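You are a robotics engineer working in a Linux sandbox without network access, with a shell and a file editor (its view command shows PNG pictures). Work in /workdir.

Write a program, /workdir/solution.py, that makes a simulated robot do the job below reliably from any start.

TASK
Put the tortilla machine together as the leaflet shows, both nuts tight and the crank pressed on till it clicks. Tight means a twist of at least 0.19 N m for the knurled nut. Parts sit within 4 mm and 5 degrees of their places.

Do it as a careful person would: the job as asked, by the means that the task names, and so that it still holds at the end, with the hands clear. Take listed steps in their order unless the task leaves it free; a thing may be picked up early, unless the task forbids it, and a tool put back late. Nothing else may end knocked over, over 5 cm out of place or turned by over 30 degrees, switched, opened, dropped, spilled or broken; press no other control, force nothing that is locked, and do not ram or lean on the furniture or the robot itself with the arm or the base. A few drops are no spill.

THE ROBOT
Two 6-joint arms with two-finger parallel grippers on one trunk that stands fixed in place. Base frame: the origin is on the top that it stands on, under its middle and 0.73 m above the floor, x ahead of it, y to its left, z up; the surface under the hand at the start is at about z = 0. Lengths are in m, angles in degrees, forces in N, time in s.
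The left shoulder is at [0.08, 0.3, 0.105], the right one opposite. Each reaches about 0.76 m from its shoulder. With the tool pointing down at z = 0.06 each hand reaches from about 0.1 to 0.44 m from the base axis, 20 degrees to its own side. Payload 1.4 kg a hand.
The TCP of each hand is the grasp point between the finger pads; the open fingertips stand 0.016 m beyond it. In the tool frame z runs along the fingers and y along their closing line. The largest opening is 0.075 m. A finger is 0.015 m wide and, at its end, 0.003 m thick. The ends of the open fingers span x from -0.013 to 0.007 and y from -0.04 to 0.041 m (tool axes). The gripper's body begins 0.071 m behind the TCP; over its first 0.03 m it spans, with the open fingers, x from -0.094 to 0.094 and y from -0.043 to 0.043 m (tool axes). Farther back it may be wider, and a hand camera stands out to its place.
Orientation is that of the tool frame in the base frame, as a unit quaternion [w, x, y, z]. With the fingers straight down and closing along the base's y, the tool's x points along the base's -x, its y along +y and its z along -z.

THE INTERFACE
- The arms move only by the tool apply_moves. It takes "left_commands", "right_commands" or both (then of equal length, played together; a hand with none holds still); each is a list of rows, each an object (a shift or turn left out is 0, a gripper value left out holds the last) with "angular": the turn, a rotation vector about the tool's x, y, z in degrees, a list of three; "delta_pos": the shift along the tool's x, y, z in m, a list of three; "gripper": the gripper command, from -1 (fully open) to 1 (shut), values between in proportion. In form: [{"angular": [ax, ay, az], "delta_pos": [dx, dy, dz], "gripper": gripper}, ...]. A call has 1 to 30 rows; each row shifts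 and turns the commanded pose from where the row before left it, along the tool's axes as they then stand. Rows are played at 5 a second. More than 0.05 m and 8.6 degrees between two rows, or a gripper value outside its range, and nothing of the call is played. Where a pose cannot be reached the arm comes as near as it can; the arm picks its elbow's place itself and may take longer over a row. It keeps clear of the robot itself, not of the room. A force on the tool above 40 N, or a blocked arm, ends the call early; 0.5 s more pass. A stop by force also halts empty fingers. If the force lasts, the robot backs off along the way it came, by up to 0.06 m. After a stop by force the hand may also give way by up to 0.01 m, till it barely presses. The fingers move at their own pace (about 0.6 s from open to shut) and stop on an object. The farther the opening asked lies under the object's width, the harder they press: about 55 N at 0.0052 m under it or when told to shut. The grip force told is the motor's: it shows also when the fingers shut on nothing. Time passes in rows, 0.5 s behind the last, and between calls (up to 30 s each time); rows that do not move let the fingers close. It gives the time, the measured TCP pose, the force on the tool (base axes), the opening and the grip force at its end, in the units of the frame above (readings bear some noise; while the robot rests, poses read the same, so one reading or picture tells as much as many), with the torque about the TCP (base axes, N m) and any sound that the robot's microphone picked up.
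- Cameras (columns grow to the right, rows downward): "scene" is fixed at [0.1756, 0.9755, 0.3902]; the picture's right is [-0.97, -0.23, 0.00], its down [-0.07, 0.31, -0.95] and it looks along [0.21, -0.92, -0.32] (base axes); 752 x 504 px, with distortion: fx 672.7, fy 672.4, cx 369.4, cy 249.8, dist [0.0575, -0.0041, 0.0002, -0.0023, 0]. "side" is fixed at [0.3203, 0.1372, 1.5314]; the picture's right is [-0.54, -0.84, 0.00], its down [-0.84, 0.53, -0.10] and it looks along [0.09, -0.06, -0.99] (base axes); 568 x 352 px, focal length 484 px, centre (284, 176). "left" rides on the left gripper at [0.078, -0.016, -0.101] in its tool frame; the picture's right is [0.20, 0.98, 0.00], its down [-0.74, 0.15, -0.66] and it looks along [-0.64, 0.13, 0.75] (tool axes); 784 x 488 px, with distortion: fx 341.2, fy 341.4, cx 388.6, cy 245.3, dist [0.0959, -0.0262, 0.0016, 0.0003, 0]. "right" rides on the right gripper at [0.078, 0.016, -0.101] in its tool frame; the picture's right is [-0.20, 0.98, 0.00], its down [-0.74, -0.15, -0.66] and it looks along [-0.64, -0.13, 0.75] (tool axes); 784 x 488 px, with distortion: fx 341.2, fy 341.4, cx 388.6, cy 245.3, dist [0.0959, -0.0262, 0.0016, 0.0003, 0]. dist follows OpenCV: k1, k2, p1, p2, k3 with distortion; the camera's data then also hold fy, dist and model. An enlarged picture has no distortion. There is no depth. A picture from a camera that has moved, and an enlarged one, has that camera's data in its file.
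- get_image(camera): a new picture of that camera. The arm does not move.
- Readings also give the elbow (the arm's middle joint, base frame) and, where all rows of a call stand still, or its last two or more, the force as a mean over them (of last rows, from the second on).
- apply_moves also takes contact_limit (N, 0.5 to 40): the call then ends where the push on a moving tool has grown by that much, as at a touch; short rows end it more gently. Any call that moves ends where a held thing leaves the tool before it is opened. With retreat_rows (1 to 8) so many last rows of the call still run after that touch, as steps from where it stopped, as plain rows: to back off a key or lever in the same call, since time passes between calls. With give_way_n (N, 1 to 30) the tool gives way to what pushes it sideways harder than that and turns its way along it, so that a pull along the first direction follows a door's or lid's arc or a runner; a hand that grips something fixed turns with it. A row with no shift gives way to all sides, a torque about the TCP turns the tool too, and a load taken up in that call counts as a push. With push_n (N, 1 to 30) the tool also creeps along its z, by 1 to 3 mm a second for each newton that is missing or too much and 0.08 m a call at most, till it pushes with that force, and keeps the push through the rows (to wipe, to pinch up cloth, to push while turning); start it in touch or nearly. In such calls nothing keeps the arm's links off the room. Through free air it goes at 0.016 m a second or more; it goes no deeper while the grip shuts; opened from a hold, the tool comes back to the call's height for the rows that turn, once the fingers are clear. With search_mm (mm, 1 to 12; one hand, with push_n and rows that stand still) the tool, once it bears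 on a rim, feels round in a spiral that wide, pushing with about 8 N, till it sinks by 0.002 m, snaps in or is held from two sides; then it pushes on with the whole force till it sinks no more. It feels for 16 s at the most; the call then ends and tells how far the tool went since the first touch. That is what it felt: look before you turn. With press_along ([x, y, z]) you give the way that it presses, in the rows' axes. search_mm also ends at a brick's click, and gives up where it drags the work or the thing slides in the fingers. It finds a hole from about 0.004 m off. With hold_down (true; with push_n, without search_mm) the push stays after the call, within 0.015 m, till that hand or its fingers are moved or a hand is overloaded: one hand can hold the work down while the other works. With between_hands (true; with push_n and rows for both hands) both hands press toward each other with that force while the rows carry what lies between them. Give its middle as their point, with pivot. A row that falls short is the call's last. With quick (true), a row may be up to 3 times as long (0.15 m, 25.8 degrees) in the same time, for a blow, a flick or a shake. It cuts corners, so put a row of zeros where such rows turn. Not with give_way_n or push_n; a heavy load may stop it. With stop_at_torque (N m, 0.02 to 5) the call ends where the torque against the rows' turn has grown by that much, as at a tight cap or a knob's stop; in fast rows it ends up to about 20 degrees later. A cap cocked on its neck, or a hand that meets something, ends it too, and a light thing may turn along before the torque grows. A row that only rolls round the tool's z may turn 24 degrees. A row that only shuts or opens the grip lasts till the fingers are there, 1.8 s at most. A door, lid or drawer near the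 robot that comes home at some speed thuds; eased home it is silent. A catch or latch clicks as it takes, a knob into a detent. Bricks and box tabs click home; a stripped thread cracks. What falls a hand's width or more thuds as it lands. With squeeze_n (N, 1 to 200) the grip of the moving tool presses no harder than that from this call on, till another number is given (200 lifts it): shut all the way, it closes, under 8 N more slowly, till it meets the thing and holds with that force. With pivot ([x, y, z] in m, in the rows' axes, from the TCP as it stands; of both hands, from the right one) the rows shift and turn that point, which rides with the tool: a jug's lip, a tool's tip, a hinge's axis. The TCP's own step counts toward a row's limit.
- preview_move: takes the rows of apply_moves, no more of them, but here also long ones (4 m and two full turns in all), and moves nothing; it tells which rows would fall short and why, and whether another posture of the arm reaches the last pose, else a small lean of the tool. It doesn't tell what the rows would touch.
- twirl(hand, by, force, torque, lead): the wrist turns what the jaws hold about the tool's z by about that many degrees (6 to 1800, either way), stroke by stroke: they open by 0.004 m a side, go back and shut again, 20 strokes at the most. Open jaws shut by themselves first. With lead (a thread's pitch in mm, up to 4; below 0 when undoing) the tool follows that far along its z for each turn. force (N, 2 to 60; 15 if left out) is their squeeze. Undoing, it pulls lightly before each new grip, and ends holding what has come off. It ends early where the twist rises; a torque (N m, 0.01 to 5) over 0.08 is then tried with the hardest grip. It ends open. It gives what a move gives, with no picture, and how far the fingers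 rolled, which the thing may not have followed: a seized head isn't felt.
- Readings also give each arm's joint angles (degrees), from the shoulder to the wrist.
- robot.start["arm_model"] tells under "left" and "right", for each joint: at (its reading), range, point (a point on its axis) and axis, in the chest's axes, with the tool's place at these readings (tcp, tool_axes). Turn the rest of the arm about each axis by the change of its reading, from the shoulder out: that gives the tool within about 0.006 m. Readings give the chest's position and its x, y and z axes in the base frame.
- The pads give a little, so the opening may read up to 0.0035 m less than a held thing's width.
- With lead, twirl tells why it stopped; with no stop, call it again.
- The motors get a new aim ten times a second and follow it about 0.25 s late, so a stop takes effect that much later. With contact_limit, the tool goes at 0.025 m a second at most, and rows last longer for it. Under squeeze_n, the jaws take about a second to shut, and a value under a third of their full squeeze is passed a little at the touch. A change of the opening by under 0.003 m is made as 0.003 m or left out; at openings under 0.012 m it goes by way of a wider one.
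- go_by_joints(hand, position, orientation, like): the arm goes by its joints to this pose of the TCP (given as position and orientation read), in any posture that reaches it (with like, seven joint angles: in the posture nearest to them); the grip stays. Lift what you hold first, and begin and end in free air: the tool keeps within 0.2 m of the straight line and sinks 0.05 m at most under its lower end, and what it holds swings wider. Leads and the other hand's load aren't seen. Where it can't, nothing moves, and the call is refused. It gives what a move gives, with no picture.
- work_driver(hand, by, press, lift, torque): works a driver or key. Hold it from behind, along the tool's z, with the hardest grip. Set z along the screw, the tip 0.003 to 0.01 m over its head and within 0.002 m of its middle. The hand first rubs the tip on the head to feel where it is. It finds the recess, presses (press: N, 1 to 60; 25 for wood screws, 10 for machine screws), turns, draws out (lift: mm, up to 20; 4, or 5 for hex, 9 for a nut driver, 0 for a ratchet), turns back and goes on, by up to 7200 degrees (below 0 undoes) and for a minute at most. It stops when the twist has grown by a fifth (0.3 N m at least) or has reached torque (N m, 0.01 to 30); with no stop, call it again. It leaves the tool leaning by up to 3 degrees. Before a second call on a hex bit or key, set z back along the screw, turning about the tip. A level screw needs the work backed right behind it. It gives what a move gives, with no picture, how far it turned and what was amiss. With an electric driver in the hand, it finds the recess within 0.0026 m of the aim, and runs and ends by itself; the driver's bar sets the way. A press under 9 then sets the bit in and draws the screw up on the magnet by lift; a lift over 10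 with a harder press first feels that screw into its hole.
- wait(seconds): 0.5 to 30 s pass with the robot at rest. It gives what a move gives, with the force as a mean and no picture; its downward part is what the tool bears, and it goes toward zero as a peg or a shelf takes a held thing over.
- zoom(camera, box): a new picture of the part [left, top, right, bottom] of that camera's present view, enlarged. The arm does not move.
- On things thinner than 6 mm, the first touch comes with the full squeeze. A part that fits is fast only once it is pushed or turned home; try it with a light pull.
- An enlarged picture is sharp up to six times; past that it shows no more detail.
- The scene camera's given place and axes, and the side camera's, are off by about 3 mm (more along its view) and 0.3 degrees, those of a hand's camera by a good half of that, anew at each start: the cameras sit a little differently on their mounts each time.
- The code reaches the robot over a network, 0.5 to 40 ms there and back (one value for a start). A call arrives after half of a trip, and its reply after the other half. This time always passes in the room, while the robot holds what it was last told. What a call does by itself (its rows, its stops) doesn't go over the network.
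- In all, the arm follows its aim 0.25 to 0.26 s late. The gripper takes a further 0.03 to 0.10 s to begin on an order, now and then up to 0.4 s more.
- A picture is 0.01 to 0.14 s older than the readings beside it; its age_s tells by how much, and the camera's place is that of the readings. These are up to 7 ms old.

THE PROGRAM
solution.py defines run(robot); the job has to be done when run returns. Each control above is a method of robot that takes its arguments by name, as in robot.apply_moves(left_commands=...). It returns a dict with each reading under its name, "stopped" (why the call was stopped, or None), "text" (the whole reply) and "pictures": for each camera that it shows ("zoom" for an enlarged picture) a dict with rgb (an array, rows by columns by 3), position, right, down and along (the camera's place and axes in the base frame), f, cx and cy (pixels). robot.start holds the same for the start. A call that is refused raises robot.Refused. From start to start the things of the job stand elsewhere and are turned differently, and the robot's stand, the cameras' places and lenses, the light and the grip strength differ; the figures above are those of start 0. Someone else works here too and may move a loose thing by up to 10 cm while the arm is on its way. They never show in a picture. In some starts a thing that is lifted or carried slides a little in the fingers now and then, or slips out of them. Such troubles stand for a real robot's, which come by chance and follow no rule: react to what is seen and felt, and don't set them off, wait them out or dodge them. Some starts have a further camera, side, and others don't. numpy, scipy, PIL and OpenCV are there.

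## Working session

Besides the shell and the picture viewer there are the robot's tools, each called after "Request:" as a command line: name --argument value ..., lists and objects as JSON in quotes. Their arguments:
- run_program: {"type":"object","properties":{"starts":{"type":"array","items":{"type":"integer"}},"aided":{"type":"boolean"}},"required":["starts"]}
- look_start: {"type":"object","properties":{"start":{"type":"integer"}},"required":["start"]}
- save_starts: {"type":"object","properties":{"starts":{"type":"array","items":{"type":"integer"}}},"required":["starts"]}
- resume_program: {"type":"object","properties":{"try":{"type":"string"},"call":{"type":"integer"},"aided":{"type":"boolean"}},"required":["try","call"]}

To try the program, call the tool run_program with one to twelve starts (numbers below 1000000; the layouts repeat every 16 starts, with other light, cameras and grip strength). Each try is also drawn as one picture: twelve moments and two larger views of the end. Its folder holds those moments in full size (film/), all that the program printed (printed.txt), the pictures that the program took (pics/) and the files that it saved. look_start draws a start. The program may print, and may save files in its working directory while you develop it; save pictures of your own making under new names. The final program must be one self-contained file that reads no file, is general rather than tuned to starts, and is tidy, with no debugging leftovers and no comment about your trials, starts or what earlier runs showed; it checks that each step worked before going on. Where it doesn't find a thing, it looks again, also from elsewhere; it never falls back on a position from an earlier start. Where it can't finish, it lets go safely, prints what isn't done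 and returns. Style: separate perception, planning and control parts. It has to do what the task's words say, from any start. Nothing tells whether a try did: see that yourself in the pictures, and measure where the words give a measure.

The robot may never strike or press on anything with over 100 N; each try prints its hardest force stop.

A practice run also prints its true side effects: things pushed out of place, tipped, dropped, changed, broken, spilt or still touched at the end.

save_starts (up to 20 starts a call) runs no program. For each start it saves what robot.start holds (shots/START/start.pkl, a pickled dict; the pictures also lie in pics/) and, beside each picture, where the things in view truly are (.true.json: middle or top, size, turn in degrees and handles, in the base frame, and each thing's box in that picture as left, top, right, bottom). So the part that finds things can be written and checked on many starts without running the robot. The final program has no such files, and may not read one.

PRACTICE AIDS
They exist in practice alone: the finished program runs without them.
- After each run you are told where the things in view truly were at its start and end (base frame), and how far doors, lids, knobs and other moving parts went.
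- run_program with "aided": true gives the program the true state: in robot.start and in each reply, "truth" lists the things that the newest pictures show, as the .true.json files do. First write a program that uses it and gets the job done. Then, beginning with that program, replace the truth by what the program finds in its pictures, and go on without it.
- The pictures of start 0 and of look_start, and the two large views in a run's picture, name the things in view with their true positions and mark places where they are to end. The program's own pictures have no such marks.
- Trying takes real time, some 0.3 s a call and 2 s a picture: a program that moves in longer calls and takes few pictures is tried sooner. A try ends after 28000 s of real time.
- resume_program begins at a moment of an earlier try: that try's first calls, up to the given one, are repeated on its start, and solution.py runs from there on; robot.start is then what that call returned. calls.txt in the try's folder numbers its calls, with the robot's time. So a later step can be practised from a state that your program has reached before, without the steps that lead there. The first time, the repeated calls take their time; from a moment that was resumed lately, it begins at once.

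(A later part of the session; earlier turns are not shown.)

```bash
cd /workdir && cat src/i_job.py
```

```text
# =============================================================================
# Control: handling single parts
# =============================================================================

class Lost(Trouble):
    """A part is not where it was believed to be."""

    def __init__(self, thing, symptom="is not where it was"):
        super().__init__(f"the {thing.kind.name} {symptom}")
        self.thing = thing


class Jammed(Trouble):
    """A part does not go into its seat."""


class Worker:
    """Looks for parts, takes them and sets them into seats."""

    PARK = np.array([-30, -8, 92, 83, 90, 0.0])
    OUTLOOKS = np.array([[50, -19, 110, 85, 90, 0], [60, -8, 92, 83, 90, 0], [38, 6, 83, 84, 90, 0],
                         [20, -8, 92, 83, 90, 0], [5, 5, 84, 84, 90, 0], [-28, 6, 83, 84, 90, 0],
                         [-25, -19, 110, 85, 90, 0], [-25, -8, 92, 83, 90, 0]], float)
    ASIDE = np.array([9, 0, 0, 0, 8, 25.0])
    LEVEL = {"left": np.array([50, -30, 85, 68, 90, 0.0]), "right": np.array([12, -30, 85, 68, 90, 0.0])}
    MOVED, NUDGED = spread(7, 7, 2, 1, 1, 7), spread(2.5, 2.5, 0.1, 0.05, 0.05, 1)
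    SLID, UNSURE = spread(5, 0.5, 5, 2, 8, 2), spread(3, 3, 5, 3, 3, 3)

    def __init__(self, robot):
        self.world = World(robot.start)
        self.sight = Sight(self.world, robot.start)
        self.hands = Hands(robot, self.world)
        self.shunned, self.grasp = set(), None

    @property
    def frame(self):
        return self.world.all(FRAME)[0]

    # --- moving and looking ---

    def move(self, hand, q, opening=None):
        """Brings a hand to joint angles by a free way; one that is hemmed in draws back first."""
        space = Space(self.world, hand, self.world.load(hand))
        widest = max(opening or 0, self.world.tools[hand].opening)
        try:
            path = space.path(self.hands.wish[hand], q, widest)
        except Trouble:
            if space.room(self.hands.wish[hand], widest) > AMPLE / 2:
                raise
            self.withdraw(hand)
            path = space.path(self.hands.wish[hand], q, widest)
        self.hands.travel(hand, path, opening)

    def park(self, hand):
        """Takes a hand aside, unless it holds something."""
        if stride(self.hands.wish[hand], self.PARK) > 40 * MM and self.world.load(hand) is None:
            self.move(hand, self.PARK)

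    def go(self, hand, q, opening=None):
        """Parks the other hand and moves this one."""
        self.park(other_hand(hand))
        self.move(hand, q, opening)

    def look(self, hand, thing=None, slack=None):
        """Takes a picture; tells whether it shows the thing where it is believed to be, or within the slack."""
        view = self.sight.view(hand, self.hands.picture(hand))
        found = self.sight.track_all(hand, view, thing, slack)
        return found is not None and found.taken

    def spot(self, hand, thing, slack):
        """Looks at a thing near a hand, if need be from the other side; tells whether it was seen."""
        if self.look(hand, thing, slack):
            return True
        other = other_hand(hand)
        before = self.hands.wish[other]
        seen = self.post_lookout(other, thing) and self.look(other, thing, slack)
        self.move(other, before)
        return seen

    def confirm(self, hand, thing, slack):
        if not self.spot(hand, thing, slack):
            raise Lost(thing)

    def look_again(self, thing):
        """Looks at a thing from above on either side; tells whether it was seen."""
        self.world.loosen(thing, self.UNSURE)
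        seen = False
        for hand in HANDS:
            self.park(other_hand(hand))
            seen |= self.post_lookout(hand, thing) and self.look(hand, thing)
        return seen

    def shot(self, hand, q):
        self.go(hand, q, 0.0)
        picture = self.hands.picture(hand)
        self.sight.calibrate(hand, picture)
        view = self.sight.view(hand, picture)
        self.sight.track_all(hand, view)
        return Shot(self.sight, hand, view)

    def survey(self):
        """Looks over the whole table and finds the frame and the parts."""
        for hand, tool in self.world.tools.items():
            self.hands.travel(hand, [np.r_[tool.q[0], -2, 88, 82, 90, 0], self.PARK], 0.0)
        shots = [[self.shot(hand, q) for q in (self.LEVEL[hand], *self.OUTLOOKS)] for hand in HANDS]
        self.sight.discover_missing([shot for series in shots for shot in series[1:]])
        if not self.world.all(FRAME):
            self.sight.discover_missing([self.shot(hand, q + self.ASIDE) for hand in HANDS for q in self.OUTLOOKS])
        if not self.world.all(FRAME):
            raise Trouble("the frame is not to be seen")
        self.sight.discover_rack([series[0] for series in shots])
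        if self.world.rack is None:
            self.sight.discover_rack([self.shot(hand, self.LEVEL[hand] - [18, 4, 0, 0, 0, 0]) for hand in HANDS])
        if self.sight.missing():
            self.sweep([])

    def search(self, near):
        """Looks for what is missing, first about a point and then all over the table."""
        views, shots = viewpoints(self.world, near), []
        for count, reach, proof in ((3, 0.16, Sight.PLAIN), (4, 0.3, 1.3 * Sight.PLAIN)):
            tour = sorted(itertools.islice(views, count), key=lambda view: (view[0], view[1][0]))
            shots += [self.shot(*view) for view in tour]
            area = [np.clip([middle - reach, middle + reach], *ends) for middle, ends in zip(near, TABLE)]
            self.sight.discover_missing(shots, area, proof)
            if not self.sight.missing():
                return
        self.sweep(shots[::3], 5)

    def sweep(self, shots, count=8):
        """Looks over the whole table for what is missing, from new places."""
        for hand in HANDS:
            postures = DICE.permutation(self.OUTLOOKS + DICE.uniform(-1, 1, self.OUTLOOKS.shape) * self.ASIDE)[:count]
            shots += [self.shot(hand, q) for q in sorted(postures, key=first)
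                      if Space(self.world, hand, alone=True).room(q, 0.0) > 10 * MM]
        self.sight.discover_missing(shots)

    # --- taking ---

    def approach(self, thing, seat, grips=None, choose=choose_grasp):
        """Brings a hand near a thing and makes sure where it lies; returns the grasp."""
        for _ in range(4):
            grasp = choose(self.world, thing, seat, grips, self.shunned)
            if grasp is None:
                return None
            tool, planned = self.world.tools[grasp.hand], self.world.between(self.frame, thing)[0]
            self.go(grasp.hand, tool.joints_at(grasp.poses(tool, thing)[2]), grasp.opening)
            self.find_near(grasp.hand, thing)
            length, angle = gap(planned, self.world.between(self.frame, thing)[0])
            if length < 4 * MM and angle < 6:
                break
        self.hands.glide(grasp.hand, grasp.poses(tool, thing)[1])
        self.find_near(grasp.hand, thing)
        return grasp

    def find_near(self, hand, thing):
        """Looks at a thing before a hand; one that the other hand holds may be largely hidden."""
        if not self.look(hand, thing, self.MOVED / (10 if thing.held else 1)) and not thing.held:
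            raise Lost(thing)

    def take(self, thing, grasp):
        """Grips a thing from near by and lifts it, or takes it from the other hand."""
        world, hands, hand = self.world, self.hands, grasp.hand
        tool = world.tools[hand]
        hands.settle(hand, grasp.poses(tool, thing)[1], MM, 1)
        hands.glide(hand, grasp.poses(tool, thing)[0], 4 * MM)
        if gap(tool.pose, grasp.poses(tool, thing)[0])[0] > 7 * MM:
            self.withdraw(hand)
            raise Lost(thing, "is in the fingers' way")
        hands.settle(hand, grasp.poses(tool, thing)[0], MM, 1)
        if self.sight.stand(thing.kind) is not None:
            world.attach(self.sight.stand(thing.kind), None)
        lifted = grasp.poses(tool, thing)[3]
        opening = hands.set_fingers(hand, 0.0)
        if not grasp.held_at(opening) or opening > grasp.grip.width + 2 * MM:
            self.let_go(hand, thing, grasp.grip)
            raise Lost(thing)
        off = to_twist(inverse(tool.pose) @ thing.pose @ grasp.grip.place) * [1, 0, 1, 0, 1, 0]
        given, self.grasp = thing.held and self.grasp, grasp
        world.reset(thing, from_twist(off) @ inverse(grasp.grip.place),
                    grasp.in_part_axes(spread(0.8, 0.3, 0.8, 1.2, 1.2, 1.2)), tool)
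        world.loosen(tool, Tool.REST)
        hands.bear(hand, carry(thing.place, thing.kind.shape.centre), -thing.kind.weight * EZ)
        for other in world.things:
            if other.parent is None and other is not self.frame and gap(other.pose, tool.pose)[0] < 0.3:
                world.loosen(other, in_level_axes(other.pose, self.NUDGED))
        if given:
            self.let_go(given.hand, thing, given.grip)
            self.park(given.hand)
        hands.glide(hand, lifted, 5 * MM)
        self.check_hold(thing, grasp)

    def check_hold(self, thing, grasp):
        """Looks how the thing now sits in the fingers."""
        self.world.loosen(thing, grasp.in_part_axes(spread(0.3, 0.05, 0.3, 0.2, 0.4, 0.2)))
        if not grasp.held_at(self.world.tools[grasp.hand].opening):
            raise Lost(thing)
        self.spot(grasp.hand, thing, grasp.in_part_axes(self.SLID))

    # --- setting down ---

    def goal(self, thing, seat, grasp, height):
        """The tool's pose at which the thing held is that far from its seat."""
        return seat.pose(self.frame, grasp.variant, height) @ inverse(thing.place)

    def post_lookout(self, hand, thing):
        """Brings the idle hand to where its camera sees a thing from the other side; tells whether it could."""
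        q = choose_lookout(self.world, hand, thing)
        if q is not None:
            self.move(hand, q, 0.0)
        return q is not None

    def line_up(self, thing, seat, grasp, watched):
        """Brings the thing held before its seat, looking and correcting until it is in line."""
        for _ in range(3):
            self.hands.settle(grasp.hand, self.goal(thing, seat, grasp, seat.stops[-1]), 0.8 * MM, 2)
            self.check_hold(thing, grasp)
            if watched:
                self.world.loosen(self.world.tools[grasp.hand], Tool.REST / 2)
                self.look(other_hand(grasp.hand), thing)
            wanted = seat.pose(self.frame, grasp.variant, seat.stops[-1])
            aside = np.linalg.norm(np.cross((thing.pose - wanted)[:3, 3], self.frame.pose[:3, :3] @ seat.way_out))
            if mismatch(thing.kind, thing.pose, wanted) < seat.play and aside < seat.aim:
                break

    def lower(self, thing, seat, grasp, start, end):
        """Moves the thing held toward its seat; returns the height at which it came to rest."""
        tool, way = self.world.tools[grasp.hand], self.frame.pose[:3, :3] @ seat.way_out
        count = max(1, int(np.ceil((start - end) / (5 * MM))))
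        for height in np.linspace(start, end, count + 1)[1:]:
            goal = self.goal(thing, seat, grasp, height)
            self.hands.glide(grasp.hand, goal, 2.5 * MM, pressing=True)
            lag = (tool.pose[:3, 3] - goal[:3, 3]) @ way
            if lag > 2.8 * MM:
                break
        return height + lag

    def wiggle(self, thing, seat, grasp, height):
        """Presses lightly and circles until the thing sinks; tells whether it did."""
        tool, way = self.world.tools[grasp.hand], self.frame.pose[:3, :3] @ unit(seat.way_out)
        first_axis = unit(np.cross(way, [1, 0.3, 0.2]))
        pressed = self.goal(thing, seat, grasp, height - 4 * MM)
        sunk = self.goal(thing, seat, grasp, max(height - 2 * MM, grasp.release + 0.5 * MM))
        for radius in np.array([1.5, 2.7, 4, 5.5]) * MM:
            turns = [turn(*angle * way)[:3, :3] for angle in range(0, 361, 36)]
            ring = [pose(radius * axes @ first_axis) @ pressed for axes in turns]
            self.hands.play(grasp.hand, tool.joints_at(np.array(ring + [pressed])), pressing=True)
            if (tool.pose - sunk)[:3, 3] @ way < 0:
                return True
        return False

    def insert(self, thing, seat, grasp):
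        """Brings the thing held from before its seat into it."""
        watched = not self.sight.saw_machine and self.post_lookout(other_hand(grasp.hand), thing)
        for _ in range(4):
            self.line_up(thing, seat, grasp, watched)
            height = self.lower(thing, seat, grasp, seat.stops[-1], grasp.release - MM)
            for _ in range(3):
                if height < grasp.release + seat.short or not self.wiggle(thing, seat, grasp, height):
                    break
                height = self.lower(thing, seat, grasp, height - 2 * MM, grasp.release - MM)
            self.hands.relax(grasp.hand)
            self.check_hold(thing, grasp)
            leeway = 1.75 * seat.play if height < grasp.release + seat.short else 1.2 * seat.short
            if mismatch(thing.kind, thing.pose, seat.pose(self.frame, grasp.variant, grasp.release)) < leeway:
                return
            self.hands.glide(grasp.hand, self.goal(thing, seat, grasp, seat.stops[-1]), 4 * MM)
            watched = watched or self.post_lookout(other_hand(grasp.hand), thing)
        raise Jammed(f"the {seat.name} does not go in")

    def press(self, thing, seat, grasp):
        """Presses the thing held into its seat, ever harder, until it clicks."""
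        hands, hand, clicks = self.hands, grasp.hand, self.hands.clicks
        way = self.frame.pose[:3, :3] @ seat.way_out
        q = self.world.tools[hand].joints_at(self.goal(thing, seat, grasp, -2 * MM))

        def press_with(force):
            hands.bear(hand, thing.place[:3, 3], force * way - thing.kind.weight * EZ)
            hands.play(hand, [q] * 2, pressing=True, lead=False)

        with contextlib.suppress(Trouble):
            for hardest in range(2, 30, 2):
                press_with(hardest)
                if hands.clicks > clicks:
                    break
            for force in range(hardest - 6, 0, -6):
                press_with(force)
        hands.bear(hand, carry(thing.place, thing.kind.shape.centre), -thing.kind.weight * EZ)
        hands.relax(hand)
        if hands.clicks == clicks:
            raise Trouble(f"the {seat.name} does not click")

    def nudge(self, thing, seat, grasp):
        """Slides the thing held sideways in its seat until it abuts."""
        beyond = pose(self.frame.pose[:3, :3] @ seat.nudge) @ self.goal(thing, seat, grasp, grasp.release)
        self.hands.glide(grasp.hand, beyond, 1.5 * MM, pressing=True)
        self.hands.relax(grasp.hand)

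    def let_go(self, hand, thing, grip):
        """Opens the fingers as far as there is room, and draws the hand back."""
        tool, space = self.world.tools[hand], Space(self.world, hand, without=[thing])
        openings = [grip.width + spare * MM for spare in (11, 8, 6)]
< truncated lines 304-381 >
...ow(opening), *rows, {}], quick=True, **options)

    def reached(self):
        """The number of the arc's angle that the hand has got to."""
        return np.argmin([gap(self.tool.pose, there)[1] for there in self.poses(self.arc)])

    def turn(self):
        """Grips the nut and turns it briskly; tells whether it seemed to have got snug."""
        return self.play(0.0, self.poses(self.arc[1:]), **({"stop_at_torque": self.SNUG} if self.sense > 0 else {}))

    def pull(self):
        """Twists the nut held slowly, in rows that only turn about its axis; tells whether it held out as tight."""
        self.hands.relax(self.hand)
        axis, room = shift(*self.nut.pose[:2, 3]), self.arc[self.reached()] - self.arc[-1]
        poses = [axis @ turn(z=-angle) @ inverse(axis) @ self.tool.pose for angle in range(2, np.clip(room, 3, 32))]
        rows = self.hands.rows(self.hand, self.tool.joints_at(np.array(poses)))
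        return self.hands.send(self.hand, rows, stop_at_torque=self.TIGHT)

    def pull_tight(self):
        """Grips the nut and pulls until it has held out twice running; tells whether it came to that."""
        self.hands.set_fingers(self.hand, 0.0)
        return (self.pull() or self.pull()) and self.pull()

    def swing_back(self, lowest):
        """Lets go of the nut and goes back over it to the start of the arc."""
        done = self.arc[self.reached()::-1]
        self.nut.place[2, 3] = max(self.nut.place[2, 3] - self.sense * self.PITCH * np.ptp(done) / 360, lowest)
        self.play(self.opening, np.vstack([self.poses(done[:1], 4 * MM), self.poses(done[::2], 7 * MM),
                                           *(self.poses(done[-1:], rise * MM) for rise in (7, 3.5, 1))]))
        self.hands.resume_from_reading(self.hand, 0.4)


def misfit(bars, places):
    """How far the hopper's pins would at best be off the holes of the bars, were these at those places."""
    holes = np.array([[-40, 0, 26.7], [40, 0, 26.7]]) * MM
    pins, lies = (np.vstack([carry(place, holes) for place in poses]) for poses in ([bar.home for bar in bars], places))
    return np.linalg.norm((carry(level_fit(pins, lies), pins) - lies)[:, :2], axis=1).max()


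def mismatch(kind, place, wanted):
    """How far the farthest corner of a part is from where it is wanted."""
    corners = kind.shape.corners
    return np.linalg.norm(carry(nearest_twin(kind, place, wanted), corners) - carry(wanted, corners), axis=1).max()


# =============================================================================
# Control: the leaflet's steps
# =============================================================================

class Job(Worker):
    """Puts the machine together step by step, and tries a step again when it goes wrong."""

    ASKEW, PIN_PLAY, TRIES = spread(0.5, 1, 0.1, 0.2, 0.05, 2), 1.0 * MM, 8

    def __init__(self, robot):
        super().__init__(robot)
        self.seats, self.unseen = leaflet(), None

    def spare_part(self, seat):
        """The part, not yet built in, that is easiest to bring to a seat."""
        used = [other.part for other in self.seats]
        if all(thing in used for thing in self.world.all(seat.kind)):
            self.search(self.sight.last_seen.get(seat.kind, self.frame.pose[:3, 3]))
        things = [thing for thing in self.world.all(seat.kind) if thing not in used]
        if not things:
            raise Trouble(f"no {seat.name} is to be seen")
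        things = [thing for thing in things if gap(self.frame.pose @ seat.place, thing.pose)[0] < 30 * MM] or things
        grasps = [choose_grasp(self.world, thing, seat) for thing in things]
        return min(zip((np.inf if grasp is None else grasp.cost for grasp in grasps), things), key=first)

    def sits(self, thing, seat):
        """Whether a part has got into its seat, or on from there toward its home."""
        place = inverse(seat.offset()) @ self.world.between(self.frame, thing)[0]
        if thing.kind is CRANK:
            place = nearest_twin(WHITE, place, seat.place)
        start = pose(seat.way_out * seat.early[1] * (seat.way_out[2] < 1)) @ seat.place
        off = min(mismatch(thing.kind, place, blend(start, seat.home, share)) for share in np.linspace(0, 1, 30))
        return off < 2 * seat.play + 0.5 * MM

    def fit(self, seat):
        cost, thing = self.spare_part(seat)
        if not self.sits(thing, seat):
            if cost > 9 and seat.kind is not GUARD:
                self.bring(thing, lay_by(self.world, thing))
            if not (self.bring(thing, seat)
                    or self.look_again(thing) and (self.bring(thing, seat) or self.hand_over(thing, seat))):
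                raise Lost(thing, "cannot be gripped where it seems to lie")
        if not self.sits(thing, seat):
            self.look_again(thing)
        if not self.sits(thing, seat):
            raise Trouble(f"the {seat.name} does not sit right")
        seat.part = thing

    def straighten(self, seat, aside):
        """Sets a loose bar straight on its wall, that far to the side, by pinching each end where it should lie."""
        bar, hands = seat.part, self.hands
        wanted = shift((seat.lie() - seat.home)[0, 3], aside) @ seat.home @ inverse(seat.lie()) @ bar.place
        there = seat.only(seat.home, wanted, EZ)
        for end in np.array([-41, 41, -41]) * wanted[0, 0]:
            grasp = self.approach(bar, there, list(pinches((end, 0, 22.8), EY, 18, 3.5)))
            if grasp is None:
                return
            hands.glide(grasp.hand, self.frame.pose @ wanted @ grasp.grip.place, 4 * MM)
            self.look(grasp.hand, bar)
            hands.settle(grasp.hand, self.frame.pose @ wanted @ grasp.grip.place, 0.3 * MM)
            hands.set_fingers(grasp.hand, 0.0)
            self.let_go(grasp.hand, bar, grasp.grip)
            self.world.reset(bar, wanted, self.ASKEW, self.frame)

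    def screw_down(self, seat, bar):
        """Runs a nut down its stud until it is tight, and looks from two sides how the bar then lies."""
        nut, strokes, snug = seat.part, Strokes(self.hands, seat.part, 1), False
        self.go(strokes.hand, strokes.above(), strokes.opening)
        for count in range(30):
            low = (nut.place - seat.home)[2, 3] < 2.2 * MM
            if count % 3 == 0 or low and not snug:
                self.world.loosen(bar, self.ASKEW / 4)
                self.confirm(strokes.hand, nut, spread(1, 1, 2, 2, 2, 0.1))
                self.world.loosen(nut, spread(0.05, 0.05, 0.6, 0.1, 0.1, 0.01))
            if count == 0:
                self.hands.glide(strokes.hand, strokes.poses(strokes.arc[:1], MM)[0], 5 * MM)
            if snug and strokes.pull_tight():
                break
            snug = not snug and strokes.turn() and low
            strokes.swing_back(seat.home[2, 3])
        else:
            raise Trouble("the nut does not get tight")
        self.let_go(strokes.hand, nut, strokes.grip)
        self.world.loosen(bar, self.ASKEW / 4)
        self.look(strokes.hand, bar, 6 * self.ASKEW)
        for share in (0.5, 1.0):
            self.move(strokes.hand, strokes.above(share))
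            self.look(strokes.hand, bar)

    def slacken(self, seat):
        """Undoes a nut by about a turn."""
        strokes = Strokes(self.hands, seat.part, -1)
        self.go(strokes.hand, strokes.above(), strokes.opening)
        self.confirm(strokes.hand, seat.part, spread(1, 1, 2, 2, 2, 0.1))
        self.hands.glide(strokes.hand, strokes.poses(strokes.arc[:1], MM)[0], 5 * MM)
        for _ in range(2):
            strokes.turn()
            strokes.swing_back(seat.home[2, 3])
        self.withdraw(strokes.hand)

    def tighten(self, seat):
        """Tightens a nut, with its bar lying so that the hopper's pins will find their holes."""
        bars = sorted((other for other in self.seats if other.kind is BAR), key=lambda bar: gap(bar.home, seat.home)[0])
        fixed = any(other.done for other in self.seats if other.kind is NUT)
        for corrections_left in (2, 1, 0):
            self.screw_down(seat, bars[0].part)
            own, others = ((bar.lie() - bar.home)[1, 3] for bar in bars)
            places = [bars[0].lie(), bars[1].lie() if fixed else shift(y=own) @ bars[1].home]
            if misfit(bars, places) < self.PIN_PLAY / np.sqrt(seat.tries) or not corrections_left:
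                return
            self.slacken(seat)
            self.straighten(bars[0], np.clip(others, -0.7 * MM, 0.7 * MM))

    def push(self, seat, point, direction):
        """Pushes a part against the stop at its home, with the shut fingers on a point (mm) of it."""
        thing, hands = seat.part, self.hands
        home = seat.only(seat.home, pose(seat.home[:3, 3], thing.place[:3, :3]), -direction)
        grasp = self.approach(thing, home, pokes(thing.kind, point, direction))
        if grasp is None:
            raise Trouble(f"there is no room to push the {seat.name}")
        hand, tool, way = grasp.hand, self.world.tools[grasp.hand], self.frame.pose[:3, :3] @ direction
        start = thing.pose @ grasp.grip.place
        length = (home.pose(self.frame, grasp.variant) - thing.pose)[:3, 3] @ way
        hands.settle(hand, pose(-4 * MM * way) @ start, MM, 1)
        for depth in np.linspace(0, length + 6 * MM, 2 + int(abs(length) / (5 * MM))):
            hands.glide(hand, pose(depth * way) @ start, 2.5 * MM, pressing=True)
            if depth - (tool.pose - start)[:3, 3] @ way > 4 * MM:
                break
        hands.relax(hand)
        pushed = pose(direction * ((tool.pose - start)[:3, 3] @ way)) @ thing.place
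        self.world.reset(thing, upright(pushed, seat.home[2, 3]), spread(2, 2, 0.2, 0.2, 0.2, 1.5), self.frame)
        hands.glide(hand, pose(-5 * MM * way) @ tool.pose, 4 * MM)
        self.withdraw(hand)
        self.confirm(hand, thing, spread(5, 5, 0.3, 0.3, 0.3, 3))
        if (seat.home - thing.place)[:3, 3] @ direction > 2.2 * MM:
            raise Trouble(f"the {seat.name} is not yet at its stop")

    def step(self, seat):
        if seat.part is None:
            self.fit(seat)
        if seat.kind is NUT:
            self.tighten(seat)
        elif seat.kind is SLIDE:
            self.push(seat, (-61.8, 0, 17), EX)

    def lose(self, thing):
        self.sight.forget(thing)
        for seat in self.seats:
            if seat.part is thing:
                seat.part, seat.done = None, False

    def free_hand(self, seat=None):
        """Gets rid of the part in the hand: at its seat once more, the next time at a lay-by, at last by feel alone."""
        grasp = self.grasp
        thing = grasp and self.world.load(grasp.hand)
        if thing is None:
            return
        if grasp.held_at(self.hands.set_fingers(grasp.hand, 0.0)):
            grasp.failures += 1
            place, put = self.way_to_leave(thing, seat if grasp.failures == 1 else None)
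            if grasp.failures <= 2:
                self.leave(thing, place, put)
                return
            self.go(grasp.hand, self.world.tools[grasp.hand].joints_at(self.goal(thing, place, put, place.stops[0])))
            self.lower(thing, place, put, place.stops[0], 0.0)
            self.let_go(grasp.hand, thing, grasp.grip)
        self.hands.bear(grasp.hand)
        if seat and seat.kind is thing.kind and gap(seat.pose(self.frame, grasp.variant), thing.pose)[0] < 40 * MM:
            self.world.reset(thing, seat.offset() @ seat.place @ grasp.variant, World.FLOOR, self.frame)
            self.unseen = thing
        else:
            self.lose(thing)

    def way_to_leave(self, thing, seat):
        """The seat, or else a lay-by, that the part held can be brought to, and how."""
        put = seat and seat.kind is thing.kind and choose_put(self.world, thing, seat, self.grasp)
        if put:
            return seat, put
        self.shunned.add((self.grasp.hand, self.grasp.grip))
        stand = self.sight.stand(thing.kind) if self.grasp.failures <= 2 else None
        for rest in [0, *range(len(thing.kind.rests))]:
            place, stand = lay_by(self.world, thing, stand, rest), None
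            put = choose_put(self.world, thing, place, self.grasp)
            if put is not None:
                return place, put
        raise Trouble(f"there is no place to set the {thing.kind.name} down")

    def attempt(self, seat):
        """Tries one step once, after clearing up what the last try left behind."""
        seat.tries += 1
        try:
            self.free_hand(seat)
            if self.unseen is not None and not (self.unseen.parent is self.frame and self.look_again(self.unseen)):
                self.lose(self.unseen)
            self.unseen = None
            if seat is self.next_seat():
                self.step(seat)
                seat.done = True
        except (Trouble, np.linalg.LinAlgError) as trouble:
            print(f"{seat.name}: {trouble}")
            if isinstance(trouble, Lost) and not trouble.thing.held:
                self.unseen = trouble.thing
            elif isinstance(trouble, Jammed) and seat.kind is HOPPER and self.grasp.failures == 1:
                for other in self.seats:
                    other.done &= other.kind is not NUT

    def next_seat(self):
        return next((seat for seat in self.seats if not seat.done), None)

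    def assemble(self):
        """Works on the first step that is not done, until all are or one has been tried too often."""
        while self.next_seat() is not None and self.next_seat().tries < self.TRIES:
            self.attempt(self.next_seat())
        return self.next_seat() is None

    def inspect(self):
        """Looks at the machine from both sides and notes the parts that have left their seats."""
        for seat in self.seats:
            self.world.loosen(seat.part, spread(1, 1, 1, 0.5, 0.5, 0.5))
        for hand in HANDS:
            middle = carry(self.frame.pose, FRAME.shape.centre)
            self.go(hand, min(self.OUTLOOKS, key=lambda q: blindness(self.world, hand, q, middle)), 0.0)
            self.look(hand)
        for seat in self.seats:
            seat.done = self.sits(seat.part, seat)

    def finish(self):
        """Sets down what a hand still holds and takes both hands clear."""
        for action in [self.free_hand] * 3 + [functools.partial(self.move, hand, self.PARK) for hand in HANDS]:
            try:
                action()
            except Trouble as trouble:
                print(trouble)

    def carry_out(self):
        """Does the whole job; returns the names of the parts that are not in place."""
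        try:
            self.survey()
            if self.assemble():
                self.inspect()
        except Trouble as trouble:
            print(trouble)
        self.finish()
        return [seat.name for seat in self.seats if not seat.done]


def run(robot):
    undone = Job(robot).carry_out()
    print("Not done: " + ", ".join(undone) if undone else "The tortilla machine is put together.")
```

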